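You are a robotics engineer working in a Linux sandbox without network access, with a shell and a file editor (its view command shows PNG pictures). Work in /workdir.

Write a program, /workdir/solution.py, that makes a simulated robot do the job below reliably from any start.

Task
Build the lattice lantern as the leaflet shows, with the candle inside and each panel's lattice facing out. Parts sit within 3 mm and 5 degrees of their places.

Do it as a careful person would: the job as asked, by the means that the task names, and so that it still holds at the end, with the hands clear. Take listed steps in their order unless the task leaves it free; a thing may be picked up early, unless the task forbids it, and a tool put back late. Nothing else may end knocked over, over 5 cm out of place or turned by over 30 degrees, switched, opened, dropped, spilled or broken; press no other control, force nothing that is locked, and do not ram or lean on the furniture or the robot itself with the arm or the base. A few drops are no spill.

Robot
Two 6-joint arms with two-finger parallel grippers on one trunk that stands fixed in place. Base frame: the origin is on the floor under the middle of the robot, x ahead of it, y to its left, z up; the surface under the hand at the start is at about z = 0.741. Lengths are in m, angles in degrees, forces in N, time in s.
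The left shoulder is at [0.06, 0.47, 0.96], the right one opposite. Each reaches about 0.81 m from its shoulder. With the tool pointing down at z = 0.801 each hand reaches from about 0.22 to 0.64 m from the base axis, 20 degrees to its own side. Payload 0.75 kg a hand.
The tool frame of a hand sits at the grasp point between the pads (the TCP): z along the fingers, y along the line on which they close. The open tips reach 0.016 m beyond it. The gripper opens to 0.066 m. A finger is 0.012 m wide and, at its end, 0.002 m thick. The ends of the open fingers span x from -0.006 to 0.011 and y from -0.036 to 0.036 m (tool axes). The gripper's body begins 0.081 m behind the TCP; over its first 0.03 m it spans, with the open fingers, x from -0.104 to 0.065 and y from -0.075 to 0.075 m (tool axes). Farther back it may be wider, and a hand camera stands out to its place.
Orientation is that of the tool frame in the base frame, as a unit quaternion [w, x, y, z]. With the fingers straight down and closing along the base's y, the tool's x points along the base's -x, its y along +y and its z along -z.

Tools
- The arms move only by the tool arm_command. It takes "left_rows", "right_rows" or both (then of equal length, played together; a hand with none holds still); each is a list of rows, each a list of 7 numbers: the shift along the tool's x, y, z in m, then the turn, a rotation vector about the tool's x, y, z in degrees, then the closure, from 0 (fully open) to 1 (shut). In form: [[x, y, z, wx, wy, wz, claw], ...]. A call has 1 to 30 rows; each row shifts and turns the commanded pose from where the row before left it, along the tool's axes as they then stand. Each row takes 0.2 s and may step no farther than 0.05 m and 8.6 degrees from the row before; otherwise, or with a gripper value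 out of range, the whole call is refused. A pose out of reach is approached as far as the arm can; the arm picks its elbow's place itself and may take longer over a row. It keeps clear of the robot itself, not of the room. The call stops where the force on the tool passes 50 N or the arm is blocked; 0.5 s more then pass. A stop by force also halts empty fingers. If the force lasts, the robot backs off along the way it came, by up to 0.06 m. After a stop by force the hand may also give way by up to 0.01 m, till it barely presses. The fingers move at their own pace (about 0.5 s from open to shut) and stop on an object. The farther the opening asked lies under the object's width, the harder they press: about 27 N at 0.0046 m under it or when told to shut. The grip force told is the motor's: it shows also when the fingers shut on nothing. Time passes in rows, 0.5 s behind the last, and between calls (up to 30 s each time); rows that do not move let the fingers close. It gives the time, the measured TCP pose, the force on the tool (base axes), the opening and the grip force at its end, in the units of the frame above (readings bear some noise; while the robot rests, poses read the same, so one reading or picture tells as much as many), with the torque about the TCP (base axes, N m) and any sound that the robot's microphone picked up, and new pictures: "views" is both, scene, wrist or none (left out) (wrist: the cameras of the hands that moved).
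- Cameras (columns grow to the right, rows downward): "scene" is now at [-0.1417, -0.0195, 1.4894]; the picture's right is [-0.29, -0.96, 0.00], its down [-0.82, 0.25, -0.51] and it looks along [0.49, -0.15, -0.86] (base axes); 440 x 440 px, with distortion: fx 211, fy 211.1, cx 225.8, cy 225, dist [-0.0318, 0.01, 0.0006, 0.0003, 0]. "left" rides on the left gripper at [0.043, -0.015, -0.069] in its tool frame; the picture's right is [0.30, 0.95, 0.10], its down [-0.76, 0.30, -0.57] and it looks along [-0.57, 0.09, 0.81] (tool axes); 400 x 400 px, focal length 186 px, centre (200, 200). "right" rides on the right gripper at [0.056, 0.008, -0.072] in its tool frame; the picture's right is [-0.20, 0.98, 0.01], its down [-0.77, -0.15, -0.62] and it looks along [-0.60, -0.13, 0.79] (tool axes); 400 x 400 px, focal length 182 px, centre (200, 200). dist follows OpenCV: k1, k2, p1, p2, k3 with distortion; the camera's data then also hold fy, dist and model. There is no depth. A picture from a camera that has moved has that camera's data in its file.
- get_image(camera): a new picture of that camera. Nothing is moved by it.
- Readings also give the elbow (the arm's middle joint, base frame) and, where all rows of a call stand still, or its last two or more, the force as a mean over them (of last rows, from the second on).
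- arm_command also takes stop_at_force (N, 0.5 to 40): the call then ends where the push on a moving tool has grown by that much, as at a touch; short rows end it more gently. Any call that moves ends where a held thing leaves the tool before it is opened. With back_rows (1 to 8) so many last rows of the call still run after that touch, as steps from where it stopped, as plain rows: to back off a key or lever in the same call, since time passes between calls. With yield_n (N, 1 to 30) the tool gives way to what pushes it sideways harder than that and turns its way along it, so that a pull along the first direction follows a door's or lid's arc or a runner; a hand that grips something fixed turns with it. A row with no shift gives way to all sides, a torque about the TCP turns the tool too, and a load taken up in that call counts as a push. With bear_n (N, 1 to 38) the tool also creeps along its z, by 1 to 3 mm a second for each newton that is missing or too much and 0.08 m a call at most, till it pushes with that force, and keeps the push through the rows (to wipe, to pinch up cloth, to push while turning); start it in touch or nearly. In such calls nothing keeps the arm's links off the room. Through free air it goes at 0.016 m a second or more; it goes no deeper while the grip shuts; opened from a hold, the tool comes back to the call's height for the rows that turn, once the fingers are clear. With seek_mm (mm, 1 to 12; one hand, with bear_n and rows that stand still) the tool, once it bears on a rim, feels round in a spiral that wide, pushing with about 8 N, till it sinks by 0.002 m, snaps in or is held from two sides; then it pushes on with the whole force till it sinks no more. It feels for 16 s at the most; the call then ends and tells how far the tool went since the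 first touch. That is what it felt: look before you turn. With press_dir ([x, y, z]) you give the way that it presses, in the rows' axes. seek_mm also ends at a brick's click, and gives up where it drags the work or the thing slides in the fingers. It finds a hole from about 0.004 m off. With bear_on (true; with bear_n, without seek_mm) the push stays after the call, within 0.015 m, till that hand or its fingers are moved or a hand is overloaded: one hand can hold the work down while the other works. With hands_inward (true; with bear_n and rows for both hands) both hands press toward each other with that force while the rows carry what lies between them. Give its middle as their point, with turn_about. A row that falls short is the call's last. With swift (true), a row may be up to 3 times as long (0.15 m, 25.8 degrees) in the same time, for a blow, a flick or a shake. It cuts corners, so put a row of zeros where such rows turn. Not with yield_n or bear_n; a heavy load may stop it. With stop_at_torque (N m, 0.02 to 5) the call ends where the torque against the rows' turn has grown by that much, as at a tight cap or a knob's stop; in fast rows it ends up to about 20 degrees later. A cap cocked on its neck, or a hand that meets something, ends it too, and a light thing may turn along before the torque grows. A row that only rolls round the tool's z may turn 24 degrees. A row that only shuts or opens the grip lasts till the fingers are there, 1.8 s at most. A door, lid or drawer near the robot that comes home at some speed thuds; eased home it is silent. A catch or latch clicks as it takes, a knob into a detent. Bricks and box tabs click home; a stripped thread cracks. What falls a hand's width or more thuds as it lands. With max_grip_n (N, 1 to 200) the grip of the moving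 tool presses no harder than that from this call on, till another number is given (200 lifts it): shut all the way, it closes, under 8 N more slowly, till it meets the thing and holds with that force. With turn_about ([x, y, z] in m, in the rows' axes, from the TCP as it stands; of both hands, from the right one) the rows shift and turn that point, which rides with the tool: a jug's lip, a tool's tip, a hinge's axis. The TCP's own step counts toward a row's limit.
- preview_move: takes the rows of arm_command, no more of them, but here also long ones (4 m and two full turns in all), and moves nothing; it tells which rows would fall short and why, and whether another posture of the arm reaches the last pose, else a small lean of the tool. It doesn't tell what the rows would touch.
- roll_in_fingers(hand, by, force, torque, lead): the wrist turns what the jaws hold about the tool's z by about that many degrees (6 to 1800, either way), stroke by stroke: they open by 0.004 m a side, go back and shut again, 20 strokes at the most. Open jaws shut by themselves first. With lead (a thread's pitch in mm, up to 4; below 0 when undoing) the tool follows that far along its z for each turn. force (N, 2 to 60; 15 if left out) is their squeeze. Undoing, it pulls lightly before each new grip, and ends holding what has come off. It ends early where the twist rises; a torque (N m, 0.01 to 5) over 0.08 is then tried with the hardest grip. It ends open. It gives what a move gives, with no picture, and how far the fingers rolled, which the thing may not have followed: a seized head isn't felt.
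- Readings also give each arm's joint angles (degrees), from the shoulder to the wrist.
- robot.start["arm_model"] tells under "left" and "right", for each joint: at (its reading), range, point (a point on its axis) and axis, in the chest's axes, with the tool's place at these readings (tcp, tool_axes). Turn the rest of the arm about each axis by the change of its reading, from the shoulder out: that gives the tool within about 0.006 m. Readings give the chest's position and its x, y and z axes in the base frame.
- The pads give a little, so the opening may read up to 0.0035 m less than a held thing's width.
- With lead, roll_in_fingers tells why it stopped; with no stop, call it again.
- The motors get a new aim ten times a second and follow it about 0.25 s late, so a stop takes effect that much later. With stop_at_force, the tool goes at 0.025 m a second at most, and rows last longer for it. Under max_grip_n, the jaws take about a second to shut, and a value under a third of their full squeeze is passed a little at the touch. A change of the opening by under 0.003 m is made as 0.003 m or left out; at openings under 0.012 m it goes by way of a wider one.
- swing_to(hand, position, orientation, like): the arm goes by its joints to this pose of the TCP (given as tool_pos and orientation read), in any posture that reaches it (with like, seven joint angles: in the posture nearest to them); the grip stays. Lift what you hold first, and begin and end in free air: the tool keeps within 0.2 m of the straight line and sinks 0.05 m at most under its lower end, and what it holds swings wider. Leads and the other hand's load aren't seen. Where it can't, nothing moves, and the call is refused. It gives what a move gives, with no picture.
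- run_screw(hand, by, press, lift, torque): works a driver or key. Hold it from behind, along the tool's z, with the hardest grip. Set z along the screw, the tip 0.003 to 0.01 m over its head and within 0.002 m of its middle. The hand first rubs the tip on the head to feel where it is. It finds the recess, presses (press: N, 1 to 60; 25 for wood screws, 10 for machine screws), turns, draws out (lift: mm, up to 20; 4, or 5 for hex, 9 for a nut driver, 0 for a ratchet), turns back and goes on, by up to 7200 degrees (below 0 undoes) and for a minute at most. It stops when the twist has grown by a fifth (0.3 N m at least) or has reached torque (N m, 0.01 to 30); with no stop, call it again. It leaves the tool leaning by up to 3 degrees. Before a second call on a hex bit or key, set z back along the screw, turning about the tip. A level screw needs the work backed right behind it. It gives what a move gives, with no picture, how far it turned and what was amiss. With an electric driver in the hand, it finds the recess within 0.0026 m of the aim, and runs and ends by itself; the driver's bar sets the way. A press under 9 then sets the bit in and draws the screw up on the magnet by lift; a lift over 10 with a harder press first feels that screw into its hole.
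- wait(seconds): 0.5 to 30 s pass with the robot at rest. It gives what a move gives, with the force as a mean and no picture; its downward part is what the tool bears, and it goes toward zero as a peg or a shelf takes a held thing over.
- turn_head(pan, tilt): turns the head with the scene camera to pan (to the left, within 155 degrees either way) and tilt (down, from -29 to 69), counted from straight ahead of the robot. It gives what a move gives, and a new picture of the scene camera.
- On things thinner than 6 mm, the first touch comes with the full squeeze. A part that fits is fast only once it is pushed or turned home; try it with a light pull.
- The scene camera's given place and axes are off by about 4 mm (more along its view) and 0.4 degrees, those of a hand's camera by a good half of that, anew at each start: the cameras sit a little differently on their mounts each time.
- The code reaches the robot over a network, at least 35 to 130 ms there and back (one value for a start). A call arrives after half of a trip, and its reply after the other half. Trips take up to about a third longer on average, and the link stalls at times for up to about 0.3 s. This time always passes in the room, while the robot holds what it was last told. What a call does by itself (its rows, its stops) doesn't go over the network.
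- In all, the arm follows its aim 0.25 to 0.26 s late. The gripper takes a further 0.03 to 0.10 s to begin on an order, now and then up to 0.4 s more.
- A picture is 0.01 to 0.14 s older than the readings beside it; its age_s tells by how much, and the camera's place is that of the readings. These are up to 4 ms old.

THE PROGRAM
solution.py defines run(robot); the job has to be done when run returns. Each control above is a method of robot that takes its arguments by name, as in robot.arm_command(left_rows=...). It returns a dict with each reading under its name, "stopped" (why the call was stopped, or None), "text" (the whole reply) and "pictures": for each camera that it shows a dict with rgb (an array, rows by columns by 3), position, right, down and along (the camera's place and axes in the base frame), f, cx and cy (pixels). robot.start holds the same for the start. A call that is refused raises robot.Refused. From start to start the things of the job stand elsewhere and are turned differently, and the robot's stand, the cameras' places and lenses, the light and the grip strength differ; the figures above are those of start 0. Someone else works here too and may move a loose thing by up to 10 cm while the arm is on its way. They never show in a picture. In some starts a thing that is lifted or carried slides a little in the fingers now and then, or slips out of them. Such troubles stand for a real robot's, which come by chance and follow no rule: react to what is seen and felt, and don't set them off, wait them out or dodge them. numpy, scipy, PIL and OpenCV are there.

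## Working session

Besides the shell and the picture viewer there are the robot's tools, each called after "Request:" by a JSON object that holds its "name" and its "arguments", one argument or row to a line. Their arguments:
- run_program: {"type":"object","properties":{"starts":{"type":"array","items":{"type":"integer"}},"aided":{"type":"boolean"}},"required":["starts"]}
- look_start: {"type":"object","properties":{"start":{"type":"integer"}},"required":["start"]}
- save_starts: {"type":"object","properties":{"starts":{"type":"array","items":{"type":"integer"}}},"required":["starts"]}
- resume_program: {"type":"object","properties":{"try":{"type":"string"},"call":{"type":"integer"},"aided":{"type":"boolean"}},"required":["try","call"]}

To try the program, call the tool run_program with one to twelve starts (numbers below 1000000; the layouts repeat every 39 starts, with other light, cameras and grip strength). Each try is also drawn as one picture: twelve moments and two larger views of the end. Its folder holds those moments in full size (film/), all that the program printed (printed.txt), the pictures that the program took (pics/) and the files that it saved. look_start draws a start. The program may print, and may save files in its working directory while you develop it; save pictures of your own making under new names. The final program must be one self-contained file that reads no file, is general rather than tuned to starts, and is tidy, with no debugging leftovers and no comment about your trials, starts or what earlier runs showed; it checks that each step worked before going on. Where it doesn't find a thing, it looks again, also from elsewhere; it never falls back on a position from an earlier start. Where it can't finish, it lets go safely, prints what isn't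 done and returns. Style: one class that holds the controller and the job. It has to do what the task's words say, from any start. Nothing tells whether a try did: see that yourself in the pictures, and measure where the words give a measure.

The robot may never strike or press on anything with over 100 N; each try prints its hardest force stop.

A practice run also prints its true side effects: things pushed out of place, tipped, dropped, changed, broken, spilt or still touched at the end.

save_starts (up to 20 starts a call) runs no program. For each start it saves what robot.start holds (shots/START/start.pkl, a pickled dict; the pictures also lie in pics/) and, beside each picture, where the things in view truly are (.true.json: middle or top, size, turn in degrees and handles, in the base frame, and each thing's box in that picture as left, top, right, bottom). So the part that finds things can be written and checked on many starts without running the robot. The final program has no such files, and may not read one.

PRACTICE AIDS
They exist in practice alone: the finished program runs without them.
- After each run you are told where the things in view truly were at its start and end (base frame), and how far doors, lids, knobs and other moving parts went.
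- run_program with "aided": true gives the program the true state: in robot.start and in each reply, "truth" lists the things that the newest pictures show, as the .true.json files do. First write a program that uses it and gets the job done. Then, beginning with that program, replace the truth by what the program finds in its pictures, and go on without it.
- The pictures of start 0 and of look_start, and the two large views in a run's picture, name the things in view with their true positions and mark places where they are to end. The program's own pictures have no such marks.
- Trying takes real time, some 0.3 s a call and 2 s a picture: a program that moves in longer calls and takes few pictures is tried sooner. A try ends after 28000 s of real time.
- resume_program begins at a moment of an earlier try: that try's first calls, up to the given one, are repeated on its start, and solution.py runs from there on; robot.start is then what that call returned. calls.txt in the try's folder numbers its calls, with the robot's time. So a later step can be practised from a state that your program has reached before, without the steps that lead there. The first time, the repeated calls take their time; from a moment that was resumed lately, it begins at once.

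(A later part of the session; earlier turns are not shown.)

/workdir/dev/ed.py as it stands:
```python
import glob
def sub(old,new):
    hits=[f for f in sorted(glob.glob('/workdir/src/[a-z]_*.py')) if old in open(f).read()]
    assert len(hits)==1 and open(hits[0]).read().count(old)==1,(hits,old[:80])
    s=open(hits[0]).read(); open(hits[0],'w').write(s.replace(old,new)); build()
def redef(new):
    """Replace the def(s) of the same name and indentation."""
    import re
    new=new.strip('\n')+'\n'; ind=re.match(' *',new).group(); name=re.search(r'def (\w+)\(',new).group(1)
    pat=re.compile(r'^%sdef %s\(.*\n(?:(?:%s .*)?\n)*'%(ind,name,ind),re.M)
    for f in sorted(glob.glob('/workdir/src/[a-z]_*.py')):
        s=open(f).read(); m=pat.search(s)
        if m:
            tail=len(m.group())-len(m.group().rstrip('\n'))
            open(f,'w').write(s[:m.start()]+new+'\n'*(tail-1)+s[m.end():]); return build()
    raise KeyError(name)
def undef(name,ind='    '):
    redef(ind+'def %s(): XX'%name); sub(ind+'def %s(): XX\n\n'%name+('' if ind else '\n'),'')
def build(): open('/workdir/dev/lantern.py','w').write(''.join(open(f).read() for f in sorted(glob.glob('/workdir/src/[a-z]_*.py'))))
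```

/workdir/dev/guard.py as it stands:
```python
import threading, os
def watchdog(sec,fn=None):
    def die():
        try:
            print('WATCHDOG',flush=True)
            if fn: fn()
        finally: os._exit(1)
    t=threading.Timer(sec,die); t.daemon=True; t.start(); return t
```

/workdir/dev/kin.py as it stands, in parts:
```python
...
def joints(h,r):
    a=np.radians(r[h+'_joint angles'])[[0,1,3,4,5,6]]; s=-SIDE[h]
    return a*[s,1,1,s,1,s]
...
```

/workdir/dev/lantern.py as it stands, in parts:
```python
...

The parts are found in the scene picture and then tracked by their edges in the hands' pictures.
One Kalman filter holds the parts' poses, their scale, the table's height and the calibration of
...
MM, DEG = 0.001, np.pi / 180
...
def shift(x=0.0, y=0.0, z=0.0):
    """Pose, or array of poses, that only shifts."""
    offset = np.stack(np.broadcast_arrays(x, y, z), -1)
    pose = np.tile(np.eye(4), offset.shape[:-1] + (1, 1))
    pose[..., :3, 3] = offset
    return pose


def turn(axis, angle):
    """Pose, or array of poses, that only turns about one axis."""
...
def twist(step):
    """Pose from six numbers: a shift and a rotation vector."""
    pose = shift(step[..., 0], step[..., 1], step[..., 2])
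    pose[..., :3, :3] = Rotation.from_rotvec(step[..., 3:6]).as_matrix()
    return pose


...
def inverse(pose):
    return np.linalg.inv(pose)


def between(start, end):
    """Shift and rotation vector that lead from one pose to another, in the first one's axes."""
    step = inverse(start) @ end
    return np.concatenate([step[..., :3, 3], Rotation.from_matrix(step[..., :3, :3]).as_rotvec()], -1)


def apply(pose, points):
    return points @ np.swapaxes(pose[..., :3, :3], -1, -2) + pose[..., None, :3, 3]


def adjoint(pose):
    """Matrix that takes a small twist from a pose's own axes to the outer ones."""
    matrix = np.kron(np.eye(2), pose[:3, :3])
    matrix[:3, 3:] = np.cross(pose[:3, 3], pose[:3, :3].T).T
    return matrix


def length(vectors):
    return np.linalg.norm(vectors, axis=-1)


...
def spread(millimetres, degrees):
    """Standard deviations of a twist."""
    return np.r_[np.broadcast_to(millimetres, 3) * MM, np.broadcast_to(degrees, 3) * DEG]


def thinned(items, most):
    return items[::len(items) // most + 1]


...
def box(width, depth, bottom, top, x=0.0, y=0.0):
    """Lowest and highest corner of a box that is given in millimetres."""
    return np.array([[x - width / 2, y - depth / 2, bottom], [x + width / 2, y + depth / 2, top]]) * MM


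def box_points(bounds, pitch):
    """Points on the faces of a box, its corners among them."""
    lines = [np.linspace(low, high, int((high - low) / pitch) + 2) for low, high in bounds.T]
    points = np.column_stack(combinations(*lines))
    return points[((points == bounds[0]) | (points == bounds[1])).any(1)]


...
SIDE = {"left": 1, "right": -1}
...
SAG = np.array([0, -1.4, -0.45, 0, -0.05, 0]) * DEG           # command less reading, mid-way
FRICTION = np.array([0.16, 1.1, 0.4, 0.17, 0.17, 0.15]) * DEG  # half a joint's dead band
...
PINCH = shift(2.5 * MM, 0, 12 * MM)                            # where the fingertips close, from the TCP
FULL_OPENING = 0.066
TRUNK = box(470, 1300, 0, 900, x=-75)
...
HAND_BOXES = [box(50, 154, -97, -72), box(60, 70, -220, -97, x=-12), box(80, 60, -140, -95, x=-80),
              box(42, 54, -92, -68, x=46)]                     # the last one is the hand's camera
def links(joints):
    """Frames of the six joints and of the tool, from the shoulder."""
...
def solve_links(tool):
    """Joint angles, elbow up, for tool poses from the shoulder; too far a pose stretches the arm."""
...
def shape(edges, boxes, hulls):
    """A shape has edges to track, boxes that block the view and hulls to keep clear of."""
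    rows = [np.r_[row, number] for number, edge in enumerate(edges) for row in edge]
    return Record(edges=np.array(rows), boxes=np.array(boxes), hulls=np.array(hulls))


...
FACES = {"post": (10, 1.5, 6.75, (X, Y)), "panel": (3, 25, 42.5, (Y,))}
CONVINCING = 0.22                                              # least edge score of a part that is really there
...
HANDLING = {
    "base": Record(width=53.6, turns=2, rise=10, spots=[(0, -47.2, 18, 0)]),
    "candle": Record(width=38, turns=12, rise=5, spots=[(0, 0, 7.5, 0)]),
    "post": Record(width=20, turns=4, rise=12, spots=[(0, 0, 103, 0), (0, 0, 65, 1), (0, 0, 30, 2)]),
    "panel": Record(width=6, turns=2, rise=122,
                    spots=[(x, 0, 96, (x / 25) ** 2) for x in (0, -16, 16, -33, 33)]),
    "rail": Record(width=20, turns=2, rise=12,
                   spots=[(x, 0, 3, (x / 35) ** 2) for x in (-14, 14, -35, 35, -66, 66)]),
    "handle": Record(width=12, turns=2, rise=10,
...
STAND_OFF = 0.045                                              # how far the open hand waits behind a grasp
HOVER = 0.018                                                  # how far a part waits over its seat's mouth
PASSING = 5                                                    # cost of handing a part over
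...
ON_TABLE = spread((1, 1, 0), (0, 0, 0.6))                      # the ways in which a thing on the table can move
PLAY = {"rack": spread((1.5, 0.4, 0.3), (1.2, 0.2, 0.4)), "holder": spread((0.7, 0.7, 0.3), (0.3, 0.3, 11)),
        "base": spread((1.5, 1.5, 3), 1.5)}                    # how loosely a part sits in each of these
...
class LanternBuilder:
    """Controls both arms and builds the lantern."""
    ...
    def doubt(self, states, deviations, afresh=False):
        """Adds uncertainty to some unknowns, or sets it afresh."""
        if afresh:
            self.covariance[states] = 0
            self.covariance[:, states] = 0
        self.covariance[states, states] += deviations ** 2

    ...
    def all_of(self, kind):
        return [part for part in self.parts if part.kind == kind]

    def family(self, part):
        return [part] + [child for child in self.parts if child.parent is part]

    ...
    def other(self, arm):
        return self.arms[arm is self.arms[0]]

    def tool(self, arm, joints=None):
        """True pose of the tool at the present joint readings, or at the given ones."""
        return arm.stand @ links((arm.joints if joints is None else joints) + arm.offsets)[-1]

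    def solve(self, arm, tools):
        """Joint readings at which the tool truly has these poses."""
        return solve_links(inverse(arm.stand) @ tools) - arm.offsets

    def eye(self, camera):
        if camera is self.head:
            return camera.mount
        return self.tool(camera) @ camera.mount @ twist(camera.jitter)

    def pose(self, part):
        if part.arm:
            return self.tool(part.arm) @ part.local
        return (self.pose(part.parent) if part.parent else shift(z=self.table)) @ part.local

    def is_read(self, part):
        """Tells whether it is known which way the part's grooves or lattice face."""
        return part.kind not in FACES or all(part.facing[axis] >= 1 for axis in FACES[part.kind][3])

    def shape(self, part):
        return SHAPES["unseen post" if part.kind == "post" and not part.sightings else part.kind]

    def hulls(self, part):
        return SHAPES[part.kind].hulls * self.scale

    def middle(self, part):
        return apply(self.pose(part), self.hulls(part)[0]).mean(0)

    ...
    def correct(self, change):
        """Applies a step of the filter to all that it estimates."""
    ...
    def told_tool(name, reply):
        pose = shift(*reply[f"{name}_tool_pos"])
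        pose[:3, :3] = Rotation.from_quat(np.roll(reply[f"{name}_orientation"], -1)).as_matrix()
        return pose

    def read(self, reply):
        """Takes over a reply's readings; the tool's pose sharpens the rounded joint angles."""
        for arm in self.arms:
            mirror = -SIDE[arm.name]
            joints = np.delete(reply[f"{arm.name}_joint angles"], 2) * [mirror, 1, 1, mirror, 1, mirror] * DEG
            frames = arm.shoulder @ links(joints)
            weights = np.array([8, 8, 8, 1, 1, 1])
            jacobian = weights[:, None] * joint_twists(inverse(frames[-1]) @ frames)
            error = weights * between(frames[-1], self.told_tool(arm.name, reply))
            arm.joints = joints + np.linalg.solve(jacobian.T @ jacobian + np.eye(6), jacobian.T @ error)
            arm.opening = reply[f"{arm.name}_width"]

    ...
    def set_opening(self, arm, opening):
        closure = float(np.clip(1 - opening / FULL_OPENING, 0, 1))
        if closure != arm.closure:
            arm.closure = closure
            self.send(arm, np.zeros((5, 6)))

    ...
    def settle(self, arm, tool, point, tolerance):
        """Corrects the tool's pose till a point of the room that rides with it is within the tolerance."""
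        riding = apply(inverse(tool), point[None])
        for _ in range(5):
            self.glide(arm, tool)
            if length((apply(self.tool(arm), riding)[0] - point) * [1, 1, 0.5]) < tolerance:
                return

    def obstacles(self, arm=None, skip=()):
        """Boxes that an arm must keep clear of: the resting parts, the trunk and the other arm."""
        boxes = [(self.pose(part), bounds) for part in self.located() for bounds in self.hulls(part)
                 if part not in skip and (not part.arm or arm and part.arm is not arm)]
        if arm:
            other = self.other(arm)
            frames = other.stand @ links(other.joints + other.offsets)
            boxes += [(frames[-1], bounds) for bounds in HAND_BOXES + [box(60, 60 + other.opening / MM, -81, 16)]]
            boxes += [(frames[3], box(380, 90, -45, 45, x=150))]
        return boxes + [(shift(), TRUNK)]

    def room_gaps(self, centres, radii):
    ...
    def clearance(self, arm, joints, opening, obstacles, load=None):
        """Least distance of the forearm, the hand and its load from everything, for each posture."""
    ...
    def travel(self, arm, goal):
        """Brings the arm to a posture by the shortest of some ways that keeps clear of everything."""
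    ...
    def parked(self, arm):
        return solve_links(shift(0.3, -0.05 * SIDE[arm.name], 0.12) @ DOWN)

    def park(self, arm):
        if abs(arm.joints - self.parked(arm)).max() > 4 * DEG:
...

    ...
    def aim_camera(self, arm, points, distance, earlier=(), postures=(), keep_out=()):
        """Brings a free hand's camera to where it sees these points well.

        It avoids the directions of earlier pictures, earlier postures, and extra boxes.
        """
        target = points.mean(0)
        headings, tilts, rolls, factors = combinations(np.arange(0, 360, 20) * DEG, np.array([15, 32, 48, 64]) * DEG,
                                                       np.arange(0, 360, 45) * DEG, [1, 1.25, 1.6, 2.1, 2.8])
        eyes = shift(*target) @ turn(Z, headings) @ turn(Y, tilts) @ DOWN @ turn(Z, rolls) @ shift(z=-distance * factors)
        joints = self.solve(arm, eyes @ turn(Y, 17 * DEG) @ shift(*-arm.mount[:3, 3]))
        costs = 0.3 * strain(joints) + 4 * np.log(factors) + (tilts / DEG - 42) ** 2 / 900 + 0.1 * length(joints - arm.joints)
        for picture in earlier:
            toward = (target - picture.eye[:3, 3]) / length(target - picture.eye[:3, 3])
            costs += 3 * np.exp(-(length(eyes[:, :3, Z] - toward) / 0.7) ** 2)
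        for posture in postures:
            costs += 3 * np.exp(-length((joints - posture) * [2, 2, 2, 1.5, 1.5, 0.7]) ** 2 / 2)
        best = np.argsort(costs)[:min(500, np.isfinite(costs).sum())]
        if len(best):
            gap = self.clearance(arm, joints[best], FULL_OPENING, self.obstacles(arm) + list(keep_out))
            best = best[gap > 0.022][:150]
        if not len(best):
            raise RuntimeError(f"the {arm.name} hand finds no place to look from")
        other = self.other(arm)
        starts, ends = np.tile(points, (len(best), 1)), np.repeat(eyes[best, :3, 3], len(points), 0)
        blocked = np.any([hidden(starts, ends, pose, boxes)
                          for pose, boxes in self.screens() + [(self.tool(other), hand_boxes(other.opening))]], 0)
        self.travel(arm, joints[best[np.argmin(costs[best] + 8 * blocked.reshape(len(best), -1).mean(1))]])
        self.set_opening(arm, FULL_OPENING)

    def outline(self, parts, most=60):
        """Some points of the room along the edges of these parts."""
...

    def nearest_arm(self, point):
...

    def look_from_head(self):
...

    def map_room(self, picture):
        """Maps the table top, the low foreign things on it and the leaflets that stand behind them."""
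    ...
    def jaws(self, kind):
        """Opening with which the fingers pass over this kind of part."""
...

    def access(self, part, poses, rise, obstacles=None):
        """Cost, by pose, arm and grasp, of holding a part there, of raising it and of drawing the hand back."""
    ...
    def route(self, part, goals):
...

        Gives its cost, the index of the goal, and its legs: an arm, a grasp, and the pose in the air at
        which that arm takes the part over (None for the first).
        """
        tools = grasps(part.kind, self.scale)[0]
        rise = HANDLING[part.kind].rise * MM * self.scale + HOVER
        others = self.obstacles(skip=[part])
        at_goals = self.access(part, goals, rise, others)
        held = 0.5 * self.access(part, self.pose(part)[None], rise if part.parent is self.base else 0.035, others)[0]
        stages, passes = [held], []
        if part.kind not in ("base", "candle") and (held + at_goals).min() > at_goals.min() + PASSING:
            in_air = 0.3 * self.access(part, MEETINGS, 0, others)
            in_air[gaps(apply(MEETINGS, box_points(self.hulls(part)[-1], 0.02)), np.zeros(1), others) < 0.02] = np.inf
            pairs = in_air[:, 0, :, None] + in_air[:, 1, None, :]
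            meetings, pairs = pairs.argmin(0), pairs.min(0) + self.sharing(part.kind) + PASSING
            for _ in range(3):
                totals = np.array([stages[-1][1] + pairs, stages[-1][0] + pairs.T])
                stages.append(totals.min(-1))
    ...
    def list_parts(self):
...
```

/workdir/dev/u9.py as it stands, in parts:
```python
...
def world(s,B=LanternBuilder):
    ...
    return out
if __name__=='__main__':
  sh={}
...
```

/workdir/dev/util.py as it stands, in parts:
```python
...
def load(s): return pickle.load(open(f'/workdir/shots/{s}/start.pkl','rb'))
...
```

```bash
cd /workdir/dev; df -h /workdir | tail -1; ls ../runs/009_start6/pics | head -5; head -5 ../runs/009_start6/calls.txt | cut -c1-150; du -sh ../runs; python - <<'E'
from ed import *
sub("""        held = 0.5 * self.access(part, self.pose(part)[None], rise if part.parent is self.base else 0.035, others)[0]
""","""        if part.arm:
            held = np.full(at_goals.shape[1:], np.inf)
            held[self.arms.index(part.arm), length(between(inverse(part.local), tools) / spread(1, 1)).argmin()] = 0
        else:
            held = 0.5 * self.access(part, self.pose(part)[None], rise if part.parent is self.base else LIFT, others)[0]
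""")
sub("HOVER = 0.018 ","LIFT = 0.035                                                   # how far a picked part is raised\nHOVER = 0.018 ")
sub("""            other = self.other(arm)
            frames = other.stand @ links(other.joints + other.offsets)
            boxes += [(frames[-1], bounds) for bounds in HAND_BOXES + [box(60, 60 + other.opening / MM, -81, 16)]]
            boxes += [(frames[3], box(380, 90, -45, 45, x=150))]
        return boxes + [(shift(), TRUNK)]
""","""            boxes += self.arm_boxes(self.other(arm), self.other(arm).joints)
        return boxes + [(shift(), TRUNK)]

    def arm_boxes(self, arm, joints):
        frames, span = arm.stand @ links(joints + arm.offsets), arm.opening / MM
        hand = HAND_BOXES + [box(60, 58 + span, -81, -20), box(38, 38 + span, -20, 16)]
        return [(frames[-1], bounds) for bounds in hand] + [(frames[3], box(380, 90, -45, 45, x=150))]
""")
E
cat > ../src/d_job.py <<'E'

    # ------------------------------------------------------------------------ finding the parts

    def adopt(self, picture, part):
        """Takes a lost part's place from a picture, if it shows there."""
        score, local, growth = self.detect(picture, part)
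        if score > 0.08:
            part.local, part.misses = local, 0
            self.doubt(part.states, ON_TABLE * [10, 10, 0, 0, 0, 4], afresh=True)
            if self.covariance[1, 1] > 0.025 ** 2:
                self.correct(np.eye(len(self.covariance))[1] * growth)
                self.covariance[1, 1] = 0.02 ** 2
        return score > 0.08

    def find(self, part):
        """Searches the table for a part: with the head first, then with the hands."""
        part.local = part.parent = None
        if self.adopt(self.look_from_head(), part):
            return
        for y, x in itertools.product((0.12, -0.12, 0.36, -0.4), (0.55, 0.3)):
            target = np.array([x, y, self.table])
            arm = self.nearest_arm(target)
            self.park(self.other(arm))
            self.aim_camera(arm, target[None], 0.3, keep_out=[(shift(z=self.table), box(2000, 2000, 0, 170))])
            if self.adopt(self.look(arm), part):
                return
        raise RuntimeError(f"{part.name} is nowhere to be seen")

    def survey(self):
        """Finds the parts and calibrates both arms on them."""
        for arm in self.arms:
            home = arm.shoulder @ links(self.parked(arm))[-1]
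            self.read(self.robot.swing_to(hand=arm.name, position=home[:3, 3].tolist(), orientation=[0, 0, 1, 0]))
        picture = self.look_from_head()
        roots = [part for part in self.parts if not part.parent and self.adopt(picture, part)]
        self.map_room(picture)
        for part in self.parts[:3]:
            if part not in roots:
                self.find(part)
        for arm in self.arms:
            near = sorted(roots, key=lambda part: length(self.middle(part) - arm.shoulder[:3, 3]))[:4]
            postures = []
            for part in [self.base, *near, self.base, *near[1:]]:
                self.aim_camera(arm, self.outline(self.family(part), 25), 0.26, postures=postures,
                                keep_out=[(shift(z=self.table), box(2000, 2000, 0, 165))])
                self.look(arm)
                postures.append(arm.joints)
            self.park(arm)

    def inspect(self, parts):
        """Measures resting parts of one family anew, from several sides; seeks them if they were moved."""
        root = parts[0].parent or parts[0]
        for _ in range(3):
            if root.local is None or root.misses >= 2:
                self.find(root)
            arm = self.nearest_arm(self.middle(root))
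            self.park(self.other(arm))
            pictures = []
            for _ in range(2):
                self.aim_camera(arm, self.outline(parts), 0.17, pictures)
                pictures.append(self.look(arm, self.family(root)))
            if self.refit(root, pictures, self.on_table(root, 4)) > CONVINCING:
                self.track(pictures[-1], root)
                if not root.misses:
                    break
            root.misses = 2
        else:
            raise RuntimeError(f"{root.name} cannot be made out")
        for _ in range(6):
            for part in parts:
                if not self.is_read(part):
                    part.facing = np.zeros(2)
                    if not part.parent or self.refit(part, pictures, PLAY[root.kind]) > CONVINCING:
                        for picture in pictures:
                            self.read_faces(picture, part)
            unread = [part for part in parts if not self.is_read(part)]
            if not unread:
                return
            self.aim_camera(arm, self.outline(unread[:1]), 0.17, pictures)
            pictures.append(self.look(arm, unread))
        if len(unread) == len(parts):
            raise RuntimeError(f"it cannot be told which way {unread[0].name} faces")

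    @staticmethod
    def on_table(part, amount):
        """Covariance, in a part's own axes, of its sliding on the table by about so many millimetres."""
        moves = np.kron(np.eye(2), part.local[:3, :3].T) * ON_TABLE * amount
        return moves @ moves.T

    # ------------------------------------------------------------------------ handling

    def close_on(self, arm, part, grasp):
        """Advances the open hand over a part and shuts it; tells whether the part is between the fingers."""
        pinch = (self.pose(part) @ grasp @ PINCH)[:3, 3]
        self.settle(arm, self.pose(part) @ grasp @ shift(z=-0.025), pinch, 1.5 * MM)
        self.glide(arm, self.pose(part) @ grasp @ shift(z=-0.005))
        self.settle(arm, self.pose(part) @ grasp, pinch, 0.7 * MM)
        self.set_opening(arm, 0)
        return self.holds(arm, part)

    def holds(self, arm, part):
        return abs(arm.opening + MM - HANDLING[part.kind].width * MM * self.scale) < 3 * MM

    def attach(self, arm, part, grasp):
        part.arm, part.parent, part.local, part.fitted, arm.part = arm, None, inverse(grasp), False, part
        self.doubt(part.states, spread(1.5, 1.5), afresh=True)

    def let_go(self, arm, kind):
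        """Opens the fingers a little and draws the hand back along them."""
        arm.part = None
        self.set_opening(arm, self.jaws(kind))
        self.glide(arm, self.tool(arm) @ shift(z=-STAND_OFF), from_aim=True)

    def check_hold(self, arm):
        """Raises, and marks the part as lost, if it has left the fingers."""
        part = arm.part
        if not self.holds(arm, part):
            arm.part = part.arm = part.local = None
            part.facing = np.zeros(2)
            raise RuntimeError(f"{part.name} has slipped out of the fingers")

    def pick(self, arm, part, grasp):
        root = part.parent or part
        self.park(self.other(arm))
        self.set_opening(arm, max(self.jaws(part.kind), 0.04))
        self.travel(arm, self.solve(arm, self.pose(part) @ grasp @ shift(z=-STAND_OFF)))
        self.doubt(root.states, ON_TABLE)
        part.misses = root.misses = 0
        self.look(arm)
        if part.misses:
            raise RuntimeError(f"{part.name} is not where it was")
        self.set_opening(arm, self.jaws(part.kind))
        if not self.close_on(arm, part, grasp):
            self.let_go(arm, part.kind)
            raise RuntimeError(f"the fingers have missed {part.name}")
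        lift = HANDLING[part.kind].rise * MM * self.scale + HOVER if part.parent is self.base else LIFT
        self.attach(arm, part, grasp)
        self.glide(arm, shift(z=lift) @ self.tool(arm))
        self.doubt(root.states, ON_TABLE)
        self.check_hold(arm)

    def measure_held(self, part, slip):
        """Measures, with both hands' cameras, how a part sits in the fingers and what is around it."""
        self.check_hold(part.arm)
        pictures = [self.look(arm, self.family(part)) for arm in (self.other(part.arm), part.arm)]
        moves = adjoint(inverse(part.local) @ PINCH) * spread((slip, 0.6, slip), (1, slip, 1))
        score = self.refit(part, pictures, moves @ moves.T)
        for picture in pictures:
            self.track(picture, part)
        return score > CONVINCING

    def hand_over(self, part, taker, grasp, meeting):
        giver = part.arm
        self.travel(giver, self.solve(giver, meeting @ inverse(part.local)))
        self.aim_camera(taker, self.outline([part]), 0.17)
        self.measure_held(part, 3)
        self.set_opening(taker, self.jaws(part.kind))
        self.travel(taker, self.solve(taker, self.pose(part) @ grasp @ shift(z=-STAND_OFF)))
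        if not self.close_on(taker, part, grasp):
            self.let_go(taker, part.kind)
            raise RuntimeError(f"the {taker.name} hand has missed {part.name}")
        self.attach(taker, part, grasp)
        self.let_go(giver, part.kind)
        self.park(giver)
        self.check_hold(taker)

    def insert(self, part, seat):
        """Lowers a held part into its seat on the base, feeling for the way in if it lands on the rim."""
        arm, helper = part.arm, self.other(part.arm)
        mouth = HANDLING[part.kind].rise * MM * self.scale

        def place(height):
            return self.pose(self.base) @ seat @ shift(z=height)

        def error():
            return between(place(0), self.pose(part))

        self.travel(arm, self.solve(arm, place(mouth + HOVER) @ inverse(part.local)))
        swept = self.solve(arm, place(np.linspace(0, mouth, 3)) @ inverse(part.local))
        rim = box_points(self.hulls(part)[0] * [1, 1, 0], 0.02)
        self.aim_camera(helper, thinned(np.vstack(apply(place(mouth + np.array([MM, HOVER - 4 * MM])), rim)), 40),
                        0.11 + 0.4 * np.ptp(rim[:, X]),
                        keep_out=[item for joints in swept for item in self.arm_boxes(arm, joints)])
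        self.doubt(self.base.states, ON_TABLE)
        self.measure_held(part, 3)
        for attempt in range(4):
            self.settle(arm, place(mouth + 6 * MM) @ inverse(part.local), place(mouth)[:3, 3], 0.8 * MM)
            self.measure_held(part, 2)
            for gap in (3.5, 2):
                self.settle(arm, place(mouth + gap * MM) @ inverse(part.local), place(mouth)[:3, 3], 0.4 * MM)
            if all(self.pass_ledge(part, place, ledge * MM * self.scale) for ledge in HANDLING[part.kind].ledges):
                break
            self.glide(arm, place(mouth + 12 * MM) @ inverse(part.local), from_aim=True)
            self.doubt(self.base.states, ON_TABLE)
        else:
            raise RuntimeError(f"{part.name} does not go into its seat")
        self.glide(arm, place(-2 * MM) @ inverse(part.local), 0.004, from_aim=True)
        part.arm, part.parent, part.local, part.fitted = None, self.base, seat.copy(), True
        self.doubt(part.states, PLAY["base"], afresh=True)
        self.doubt(self.base.states, ON_TABLE)
        self.let_go(arm, part.kind)
        pictures = [self.look(camera, [part]) for camera in (helper, arm)]
        self.refit(part, pictures, PLAY["base"])
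        for picture in pictures:
            self.track(picture, part)
        self.park(helper)
        return between(seat, part.local)

    def pass_ledge(self, part, place, ledge):
        """Lowers a part past a height at which it can catch, circling lightly if it does."""
        arm, angles = part.arm, np.linspace(0, 4 * np.pi, 17)

        def height():
            return between(place(0), self.pose(part))[Z]

        if height() > ledge + 5 * MM:
            self.glide(arm, place(ledge + 2 * MM) @ inverse(part.local), 0.006)
        self.glide(arm, place(ledge - 4.5 * MM) @ inverse(part.local), 0.002, from_aim=True)
        for radius, push in ((1.2, 5), (2.2, 6), (3.5, 7)):
            if height() < ledge - 2.5 * MM:
                break
            circle = (shift(radius * MM * np.cos(angles), radius * MM * np.sin(angles))
                      @ turn(Z, radius * 0.6 * DEG * np.sin(1.5 * angles)))
            self.glide(arm, place(ledge - push * MM) @ np.vstack([circle, [np.eye(4)]]) @ inverse(part.local),
                       from_aim=True)
        return height() < ledge - 2.5 * MM

    # ------------------------------------------------------------------------ the job

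    def fit_next(self, kind):
        """Fits one part of this kind; of posts and panels, the seat that is hardest to reach comes first."""
        parts = [part for part in self.all_of(kind) if not part.fitted]
        parts = [part for part in parts if part.arm] or [part for part in parts if part.parent is parts[0].parent]
        if not parts[0].parent:
            parts = parts[:1]
        if not parts[0].arm:
            self.inspect(parts)
        seats, rise = self.seats(kind), HANDLING[kind].rise * MM * self.scale + HOVER
        if kind in FACES:
            seats = seats[[np.argmax([self.access(parts[0], self.pose(self.base) @ seat, rise).min() for seat in seats])]]
        seats = np.vstack(seats)
        route, part = min(((self.route(part, self.pose(self.base) @ seats), part) for part in parts if self.is_read(part)),
                          key=lambda pair: pair[0].cost)
        if np.isinf(route.cost):
            raise RuntimeError(f"no {kind} can be brought to its seat")
        for arm, grasp, meeting in route.legs:
            if meeting is not None:
                self.hand_over(part, arm, grasp, meeting)
            elif not part.arm:
                self.pick(arm, part, grasp)
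        self.insert(part, seats[route.goal])

    def build(self):
        if not self.parts:
            self.list_parts()
            self.survey()
        for kind in ("candle", "post", "panel", "rail", "handle"):
            troubles = 0
            while not all(part.fitted for part in self.all_of(kind)):
                try:
                    self.fit_next(kind)
                except RuntimeError as trouble:
                    print(trouble)
                    troubles += 1
                    if troubles > 1:
                        return
        for arm in self.arms:
            self.park(arm)


def run(robot):
    LanternBuilder(robot).build()
E
python - <<'E'
from ed import *
sub('rise=10, spots=[(0, -47.2','rise=10, ledges=(), spots=[(0, -47.2')
sub('rise=5, spots','rise=5, ledges=(5,), spots')
sub('turns=4, rise=12, spots','turns=4, rise=12, ledges=(11,), spots')
sub('rise=122,','rise=122, ledges=(121, 110, 5),')
sub('turns=2, rise=12,\n','turns=2, rise=12, ledges=(11,),\n')
sub('turns=2, rise=10,\n','turns=2, rise=10, ledges=(10, 5),\n')
E
cat > wrap.py <<'E'
import os; os.environ['OMP_NUM_THREADS']=os.environ['OPENBLAS_NUM_THREADS']='1'
import pickle,time,traceback,shutil,glob
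from lantern import *
from guard import watchdog
cv2.setNumThreads(1)
np.set_printoptions(precision=1,suppress=True,linewidth=200)
U=1/spread(1,1)
class Proxy:
    def __init__(s,r): s.r=r; s.start=r.start; s.Refused=r.Refused; s.n=0; s.f=open('calls.pkl','wb'); s.log=open('log.txt','w',buffering=1); s.last=r.start
    def __getattr__(s,k):
        def f(**kw):
            r=getattr(s.r,k)(**kw); s.n+=1; s.last=r
            pickle.dump((s.n,k,kw,{**r,'pictures':{c:{a:b for a,b in p.items() if a!='rgb'} for c,p in r['pictures'].items()}}),s.f); s.f.flush()
            if r.get('stopped') or any(w in r['text'] for w in('out of reach','short','sound','thud','click','itself')):
                s.say('   !!',k,r.get('stopped'),[l[:200] for l in r['text'].split('\n') if not l.startswith(('left_','right_','chest','head','clock'))])
            return r
        return f
    def say(s,*a): print(s.n,*a,file=s.log)
def state(b): return {k:v for k,v in b.__dict__.items() if k not in('robot','cur')}
class Dev(LanternBuilder):
    cur=None
    def say(s,*a): s.robot.say(*a)
    def dump(s,name,full=False): pickle.dump({k:v for k,v in state(s).items() if full or k not in('room','shared')},open(f'st/{name}.pkl','wb'))
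    def observe(s,arm,shot,leave=()):
        s.dump('%03d'%s.robot.n); p=super().observe(arm,shot,leave); m=[f'{q.name}:{q.misses}' for q in s.parts if q.misses and q.name in s.__dict__.setdefault('miss',[])]; s.miss=[]
        if m: s.say('   missed',arm.name,*m)
        return p
    def track(s,pic,p):
        m=p.misses; r=super().track(pic,p)
        if p.misses>m: s.__dict__.setdefault('miss',[]).append(p.name)
        return r
    def fit_next(s,k):
        s.dump('step%03d'%s.robot.n,True); s.say('=== step',k,'t=%.0f cpu=%.0f'%(s.robot.last.get('clock',0),time.process_time()),'s=%.4f z=%.4f'%(s.scale,s.table)); return super().fit_next(k)
    def detect(s,pic,p,*a):
        r=super().detect(pic,p,*a); s.say('  detect',p.name,pic.camera.name,'%.2f'%r[0],None if r[1] is None else r[1][:2,3]*1000); return r
    def refit(s,p,pics,d):
        a=p.local; r=super().refit(p,pics,d); s.say('  refit',p.name,'%.2f'%r,between(a,p.local)*U); return r
    def pick(s,arm,p,g,*a): s.say(' pick',p.name,arm.name,'tilt %.0f'%np.degrees(np.arccos(-g[2,2])),(g@PINCH)[:3,3]*1000); return super().pick(arm,p,g,*a)
    def hand_over(s,p,arm,g,m): s.say(' pass',p.name,arm.name,'tilt %.0f'%np.degrees(np.arccos(-g[2,2])),(g@PINCH)[:3,3]*1000); return super().hand_over(p,arm,g,m)
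    def close_on(s,arm,p,g):
        r=super().close_on(arm,p,g); s.say('  closed',r,'w=%.1f'%(arm.opening*1000),between(s.pose(p)@g,s.tool(arm))*U); return r
    def insert(s,p,seat):
        s.say(' insert',p.name,p.arm.name,seat[:3,3]*1000); s.cur=(p,seat)
        try: r=super().insert(p,seat); s.say(' placed',p.name,between(seat,p.local)*U); return r
        finally: s.cur=None
    def glide(s,arm,t,pace=.012,from_aim=False):
        super().glide(arm,t,pace,from_aim)
        if s.cur and s.cur[0].arm is arm:
            p,seat=s.cur; G=s.pose(s.base)@seat; s.say('      g' if not from_aim else '      G','aim %.1f'%(between(G,s.tool(arm,arm.aim)@p.local)[2]*1000),between(G,s.pose(p))*U)
def run(robot,B=Dev,limit=3000,resume=None):
    watchdog(limit); os.makedirs('st',exist_ok=True); shutil.copy('/workdir/dev/lantern.py','lantern_used.txt'); px=Proxy(robot)
    if robot.start['clock']>1:
        b=B.__new__(B); b.__dict__.update(pickle.load(open(resume,'rb'))); b.robot=px; px.n=int(resume.split('step')[-1][:-4])
    else: b=B(px)
    import lantern; lantern.print=lambda *a:(px.say('PRINT',*a),print(px.n,*a,flush=True))
    try: b.build()
    except Exception: px.say(traceback.format_exc()); print(traceback.format_exc()[-600:])
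    b.dump('end',True); px.say('END fitted',sum(p.fitted for p in b.parts),'cpu %.0f'%time.process_time()); print('fitted',sum(p.fitted for p in b.parts))
E
cat > ../solution.py <<'E'
import sys; sys.path.insert(0,'/workdir/dev')
import wrap
def run(robot): wrap.run(robot,limit=2400)
E
cat > fake.py <<'E'
# kinematic stand-in, only to catch coding errors
from u9 import *
import wrap
class Fake:
    Refused=ValueError
    def __init__(s,st,b): s.start=st; s.b=b; s.q={a.name:b.parked(a) for a in b.arms}; s.c={h:q+SAG for h,q in s.q.items()}; s.w={h:.066 for h in SIDE}; s.kind='post'; s.n=0
    def reply(s):
        r={'stopped':None,'text':'','pictures':{},'clock':0}; s.n+=1
        for h,q in s.q.items():
            T=shift(.06,.47*SIDE[h],.96)@links(q)[-1]; m=-SIDE[h]
            r.update({h+'_tool_pos':T[:3,3],h+'_orientation':np.roll(Rotation.from_matrix(T[:3,:3]).as_quat(),1),h+'_width':s.w[h],h+'_joint angles':np.insert(q*[m,1,1,m,1,m]/DEG,2,0)})
        return r
    def arm_command(s,**k):
        (h,rows),=k.items(); h=h[:-5]
        for r in np.array(rows):
            assert length(r[:3])<.05 and length(r[3:6])<8.6,r
            s.c[h]=solve_links(links(s.c[h])[-1]@twist(np.r_[r[:3],r[3:6]*DEG])); s.q[h]=s.q[h].clip(s.c[h]-SAG-FRICTION,s.c[h]-SAG+FRICTION)
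        s.w[h]=.066*(1-r[6]) or HANDLING[s.kind].width*MM*s.b.scale-MM
        return s.reply()
class Blind(wrap.Dev):
    def dump(s,*a): pass
    def look(s,arm,leave=()): return Record(eye=s.eye(arm),camera=arm)
    def track(s,*a): return True
    def refit(s,*a): return 1
    def read_faces(s,*a): pass
    def close_on(s,arm,p,g): s.robot.r.kind=p.kind; return super().close_on(arm,p,g)
if __name__=='__main__':
    os.makedirs('/tmp/f',exist_ok=True); os.chdir('/tmp/f'); b=world(int(sys.argv[1]),Blind); b.robot=wrap.Proxy(Fake(b.robot.start,b)); b.build(); print(b.robot.n,time.process_time())
E
timeout 300 python fake.py 6; grep -v "      [gG]" /tmp/f/log.txt | sed -n '1,12p;30,42p'
```

```text
/dev/vda        252G  1.8G   80G   3% /
000_left.json
000_left.png
000_right.json
000_right.png
000_scene.json
1 1.6 s swing_to
2 3.3 s swing_to
3 4.4 s wait
4 11.1 s arm_command
5 12.2 s arm_command
293M	../runs
the right hand finds no place to look from
the right hand finds no place to look from
65 4.352575237
0 === step candle t=0 cpu=1 s=0.9955 z=0.7470
3  pick candle 1 left tilt 12 [ 0.   0.  12.6]
11   closed True w=36.8 [-0.  0.  0. -0. -0. -0.]
12  insert candle 1 left [ 0.   0.  16.9]
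24  placed candle 1 [0. 0. 0. 0. 0. 0.]
24 === step post t=0 cpu=2 s=0.9955 z=0.7470
28  pick post 1 left tilt 24 [  0.    0.  108.5]
36   closed True w=18.9 [ 0. -0.  0.  0. -0.  0.]
37  insert post 1 left [51.8 51.8 10. ]
49  placed post 1 [0. 0. 0. 0. 0. 0.]
49 === step post t=0 cpu=3 s=0.9955 z=0.7470
55  pick post 2 left tilt 12 [  0.    0.  107.6]
```

```bash
cd /workdir/dev; grep -v "      [gG]" /tmp/f/log.txt | tail -6; python - <<'E'
from ed import *
sub("""        best = np.argsort(costs)[:min(500, np.isfinite(costs).sum())]
        if len(best):
            gap = self.clearance(arm, joints[best], FULL_OPENING, self.obstacles(arm) + list(keep_out))
            best = best[gap > 0.022][:150]
        if not len(best):
""","""        order, obstacles, best = np.argsort(costs)[:np.isfinite(costs).sum()], self.obstacles(arm) + list(keep_out), []
        for first in range(0, len(order), 250):
            batch = order[first:first + 250]
            best.extend(batch[self.clearance(arm, joints[batch], FULL_OPENING, obstacles) > 0.02])
            if len(best) > 120:
                break
        if not best:
""")
sub("np.array([15, 32, 48, 64]) * DEG","np.array([15, 32, 48, 62, 76]) * DEG")
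E
timeout 300 python fake.py 6; grep -v "      [gG]" /tmp/f/log.txt | tail -5
```

```text
49 === step post t=0 cpu=3 s=0.9955 z=0.7470
55  pick post 2 left tilt 12 [  0.    0.  107.6]
63   closed True w=18.9 [-0. -0.  0. -0.  0. -0.]
64  insert post 2 left [ 51.8 -51.8  10. ]
65 === step post t=0 cpu=4 s=0.9955 z=0.7470
65  insert post 2 left [ 51.8 -51.8  10. ]
346 18.170531516
323 === step handle t=0 cpu=17 s=0.9955 z=0.7470
326  pick handle 1 left tilt 12 [ 0.   0.  13.1]
333   closed True w=10.9 [ 0. -0. -0.  0.  0. -0.]
334  insert handle 1 left [  0.    0.  135.4]
345  placed handle 1 [0. 0. 0. 0. 0. 0.]
```

Request:
{"name": "run_program", "arguments": {
  "starts": [6,33,3],
  "aided": true
}}

```text
start 6: the program ran to its end; ended at 1996 s after 921 calls; force stops 0; side effects: none; picture: runs/010_start6/film.png
truly, at the start (base frame, m): lantern base middle [0.458, 0.054, 0.758], turned -73.0 degrees; grooved post middle [0.467, 0.309, 0.83], turned 74.0 degrees; grooved post middle [0.534, 0.291, 0.83], turned -16.0 degrees; grooved post middle [0.448, 0.242, 0.83], turned -92.0 degrees; grooved post middle [0.515, 0.223, 0.83], turned -92.0 degrees; lattice panel middle [0.419, -0.139, 0.811], turned 74.0 degrees; lattice panel middle [0.473, -0.154, 0.811], turned 74.0 degrees; lattice panel middle [0.527, -0.17, 0.811], turned 74.0 degrees; lattice panel middle [0.58, -0.185, 0.811], turned 74.0 degrees; battery candle middle [0.3, -0.039, 0.766], turned 69.0 degrees; top rail middle [0.469, -0.287, 0.754], turned 8.0 degrees; top rail middle [0.322, 0.308, 0.754], turned -95.0 degrees; dark handle bar middle [0.386, 0.279, 0.758], turned -86.0 degrees; panel holder middle [0.5, -0.162, 0.761], turned -106.0 degrees; post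 holder middle [0.491, 0.266, 0.761], turned -106.0 degrees
truly, at the end (base frame, m): lantern base middle [0.445, 0.016, 0.758], turned -64.0 degrees; grooved post middle [0.514, -0.008, 0.824], turned 116.0 degrees; grooved post middle [0.421, -0.054, 0.824], turned 26.0 degrees; grooved post middle [0.469, 0.085, 0.824], turned -152.0 degrees; grooved post middle [0.373, 0.038, 0.824], turned -64.0 degrees; lattice panel middle [0.395, 0.019, 0.815], turned -162.0 degrees; lattice panel middle [0.409, 0.16, 0.765], turned -151.0 degrees; lattice panel middle [0.492, 0.038, 0.823], turned 116.0 degrees; lattice panel middle [0.468, -0.031, 0.823], turned 25.0 degrees; battery candle middle [0.445, 0.015, 0.783], turned 91.0 degrees; top rail middle [0.463, -0.013, 0.879], turned -156.0 degrees; top rail middle [0.435, 0.107, 0.758], turned -155.0 degrees; dark handle bar middle [0.407, 0.029, 0.83], turned -75.0 degrees; candleholder middle [0.363, -0.502, 0.77], turned -68.0 degrees; candleholder middle [0.498, -0.425, 0.77], turned -94.0 degrees; display tray left wall middle [0.451, -0.574, 0.749], turned to -0.0 degrees (shut 90.0, open 0.0)
truly, parts that move: display tray left wall turns from 90 (shut) to 0 (open) degrees: -0 at the start, -0 to -0 on the way, -0 at the end; display tray left ear turns from 90 (shut) to 0 (open) degrees: -0 at the start, -0 to -0 on the way, -0 at the end
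589 panel 4 does not go into its seat
fitted 12

start 33: the program ran to its end; ended at 719 s after 319 calls; force stops 0; side effects: lantern post0 is still touched; picture: runs/010_start33/film.png
truly, at the start (base frame, m): lantern base middle [0.369, -0.072, 0.753], turned 80.0 degrees; grooved post middle [0.531, 0.189, 0.825], turned 170.0 degrees; grooved post middle [0.601, 0.192, 0.825], turned 3.0 degrees; grooved post middle [0.535, 0.118, 0.825], turned 86.0 degrees; grooved post middle [0.605, 0.122, 0.825], turned -179.0 degrees; lattice panel middle [0.354, -0.221, 0.807], turned 77.0 degrees; lattice panel middle [0.409, -0.233, 0.807], turned 77.0 degrees; lattice panel middle [0.464, -0.245, 0.807], turned 77.0 degrees; lattice panel middle [0.519, -0.258, 0.807], turned 77.0 degrees; battery candle middle [0.52, -0.015, 0.761], turned -175.0 degrees; top rail middle [0.402, -0.352, 0.749], turned -33.0 degrees; top rail middle [0.448, 0.301, 0.749], turned 156.0 degrees; dark handle bar middle [0.417, 0.099, 0.753], turned 90.0 degrees; panel holder middle [0.437, -0.239, 0.756], turned -103.0 degrees; post holder middle [0.568, 0.155, 0.756], turned -87.0 degrees
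truly, at the end (base frame, m): lantern base middle [0.465, -0.083, 0.753], turned 81.0 degrees; grooved post middle [0.431, -0.024, 0.84], turned 171.0 degrees; grooved post middle [0.601, 0.192, 0.825], turned 3.0 degrees; grooved post middle [0.534, 0.118, 0.825], turned 86.0 degrees; grooved post middle [0.605, 0.122, 0.825], turned -180.0 degrees; lattice panel middle [0.354, -0.221, 0.807], turned 77.0 degrees; lattice panel middle [0.409, -0.233, 0.807], turned 77.0 degrees; lattice panel middle [0.464, -0.245, 0.807], turned 77.0 degrees; lattice panel middle [0.519, -0.258, 0.807], turned 77.0 degrees; battery candle middle [0.362, -0.072, 0.761], turned 130.0 degrees; top rail middle [0.402, -0.352, 0.749], turned -33.0 degrees; top rail middle [0.448, 0.301, 0.749], turned 156.0 degrees; dark handle bar middle [0.417, 0.099, 0.753], turned 90.0 degrees; panel holder middle [0.437, -0.239, 0.756], turned -103.0 degrees; post holder middle [0.568, 0.155, 0.756], turned -87.0 degrees; leaflet middle [0.789, -0.118, 0.87], turned -93.0 degrees
221 post 3 does not go into its seat
319 post 3 does not go into its seat
fitted 1

start 3: the program ran to its end; ended at 2046 s after 968 calls; force stops 0; side effects: none; picture: runs/010_start3/film.png
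truly, at the start (base frame, m): lantern base middle [0.438, -0.021, 0.756], turned 116.0 degrees; grooved post middle [0.423, 0.297, 0.828], turned -82.0 degrees; grooved post middle [0.493, 0.291, 0.828], turned 99.0 degrees; grooved post middle [0.417, 0.227, 0.828], turned 73.0 degrees; grooved post middle [0.487, 0.222, 0.828], turned 79.0 degrees; lattice panel middle [0.361, -0.246, 0.81], turned 103.0 degrees; lattice panel middle [0.416, -0.234, 0.81], turned 103.0 degrees; lattice panel middle [0.47, -0.222, 0.81], turned 103.0 degrees; lattice panel middle [0.525, -0.21, 0.81], turned 103.0 degrees; battery candle middle [0.488, 0.127, 0.764], turned 10.0 degrees; top rail middle [0.322, 0.31, 0.752], turned -144.0 degrees; top rail middle [0.637, 0.298, 0.752], turned -151.0 degrees; dark handle bar middle [0.589, -0.267, 0.756], turned -96.0 degrees; panel holder middle [0.443, -0.228, 0.759], turned -77.0 degrees; post holder middle [0.455, 0.259, 0.759], turned -94.0 degrees; candleholder middle [0.393, -0.507, 0.774], turned -82.0 degrees
truly, at the end (base frame, m): lantern base middle [0.427, -0.007, 0.756], turned 117.0 degrees; grooved post middle [0.404, -0.077, 0.822], turned 27.0 degrees; grooved post middle [0.449, 0.064, 0.822], turned -153.0 degrees; grooved post middle [0.497, -0.029, 0.822], turned 117.0 degrees; grooved post middle [0.356, 0.016, 0.822], turned -63.0 degrees; lattice panel middle [0.403, 0.04, 0.822], turned -153.0 degrees; lattice panel middle [0.45, -0.053, 0.822], turned 27.0 degrees; lattice panel middle [0.38, -0.03, 0.822], turned -63.0 degrees; lattice panel middle [0.473, 0.018, 0.822], turned 117.0 degrees; top rail middle [0.403, 0.04, 0.884], turned 27.0 degrees; top rail middle [0.45, -0.053, 0.884], turned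 27.0 degrees; dark handle bar middle [0.427, -0.007, 0.892], turned -63.0 degrees; candleholder middle [0.393, -0.507, 0.774], turned -82.0 degrees; post holder middle [0.462, 0.26, 0.759], turned -88.0 degrees; panel holder middle [0.44, -0.228, 0.759], turned -77.0 degrees; candleholder middle [0.549, -0.524, 0.77], turned -144.0 degrees
truly, parts that move: display tray left wall turns from 90 (shut) to 0 (open) degrees: -0 at the start, -0 to -0 on the way, -0 at the end; display tray left ear turns from 90 (shut) to 0 (open) degrees: -0 at the start, -0 to -0 on the way, -0 at the end
308 post 4 is not where it was
521 panel 4 does not go into its seat
fitted 12
```

```bash
cd /workdir/runs; grep -v "      [gG]" 010_start3/log.txt | cut -c1-130 | head -60; tail -1 010_start3/log.txt
```

```text
3   detect base 1 scene 0.27 [429.9 -10.1]
3   detect rack 1 scene 0.18 [ 434.9 -216.6]
3   detect holder 1 scene 0.16 [446.5 270. ]
3   detect candle 1 scene 0.39 [479.  138.7]
3   detect rail 1 scene 0.27 [314.4 322.1]
3   detect rail 2 scene 0.20 [626.2 311.4]
3   detect handle 1 scene 0.11 [ 219.5 -262.7]
14    missed left handle 1:1
26    missed right panel 4:1
28    missed right handle 1:1
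30    missed right handle 1:2
39    missed right handle 1:3
41    missed right handle 1:4
45 === step candle t=118 cpu=8 s=0.9998 z=0.7425
49   refit candle 1 0.63 [-0.2  0.2  0.   0.   0.   1.4]
49  pick candle 1 left tilt 12 [ 0.   0.  12.6]
60   closed True w=35.6 [ 0.6 -1.4  0.3  0.3  0.1 -0.2]
61  insert candle 1 left [ 0.  0. 17.]
65   refit candle 1 0.61 [ 0.8 -0.4 -0.3 -0.3  0.2 -1.1]
72   refit candle 1 0.65 [-0.3 -0.2  0.8 -0.2  0.7 -0.7]
90   refit candle 1 0.68 [-0.5 -1.  -0.4 -0.7 -0.8 -0.8]
91  placed candle 1 [-0.5 -0.9 -0.5 -0.4 -0.3 -0.8]
91 === step post t=201 cpu=10 s=0.9994 z=0.7422
96   refit holder 1 0.63 [-0.2 -0.   0.   0.   0.   0.1]
96   refit post 1 0.41 [-0.2 -0.3 -0.2 -0.3  0.3 77.9]
96   refit post 2 0.43 [ 0.2  0.1 -0.3 -0.1 -0.  81.6]
96   refit post 3 0.42 [  0.4   0.6  -0.4   0.1  -0.1 102.8]
96   refit post 4 0.38 [  0.3   0.6   0.2   0.3  -0.3 -76.7]
98   refit post 1 0.45 [ 0.1 -0.  -0.  -0.1 -0.  -0.2]
98   refit post 2 0.46 [-0.3 -0.1  0.  -0.1  0.  -0.3]
98   refit post 3 0.50 [  0.   -0.2  -0.1  -0.1  -0.1 -90.7]
98   refit post 4 0.41 [-0.1  0.1 -0.1  0.   0.2  0.9]
100   refit post 1 0.45 [-0.  -0.1 -0.   0.  -0.  -0.3]
100   refit post 2 0.46 [-0.1  0.  -0.1  0.   0.1 -0.2]
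100   refit post 3 0.47 [-0.2 -0.   0.1 -0.   0.1  0.5]
100   refit post 4 0.41 [-0.1 -0.  -0.   0.   0.  -0. ]
103   refit post 2 0.45 [ 0.1  0.2  0.1 -0.  -0.   1.2]
103   refit post 3 0.44 [ 0.2  0.4 -0.1 -0.1 -0.   1.4]
105   refit post 3 0.43 [-0.1 -0.2  0.  -0.1  0.1 -0. ]
105  pick post 1 left tilt 36 [  0.    0.  109.5]
116   closed True w=19.0 [-0.8  1.   0.7  0.2  0.1 -0.1]
117  insert post 1 left [-52. -52.  10.]
122   refit post 1 0.43 [ 1.6 -2.2  1.1 -1.  -0.6  0.9]
129   refit post 1 0.44 [-0.5  0.5  0.1 -0.2  0.1  0.3]
145   refit post 1 0.45 [-0.3  0.1 -0.5  0.1  0.1 -0.2]
147  placed post 1 [-0.3 -0.  -0.4  0.1  0.1 -0.2]
147 === step post t=316 cpu=20 s=0.9992 z=0.7423
153   refit holder 1 0.61 [-0.6 -0.3  0.   0.   0.   0.2]
153  pick post 3 left tilt 12 [  0.   0. 108.]
162   closed True w=19.2 [-0.1 -0.  -0.3 -0.  -0.   0.2]
163  insert post 3 left [ 52. -52.  10.]
168    missed right post 2:1
169   refit post 3 0.43 [ 0.1  0.8  0.8  0.1 -0.2  0.6]
175    missed right post 2:2
176   refit post 3 0.43 [-0.2 -0.  -0.4  0.1  0.1 -0.1]
193    missed right post 2:3
194    missed left holder 1:1
194   refit post 3 0.45 [-0.3 -0.4 -0.3 -0.1  0.  -0.4]
196  placed post 3 [-0.6 -0.2 -0.3 -0.   0.2 -1. ]
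196 === step post t=419 cpu=22 s=0.9993 z=0.7421
968 END fitted 12 cpu 68
```

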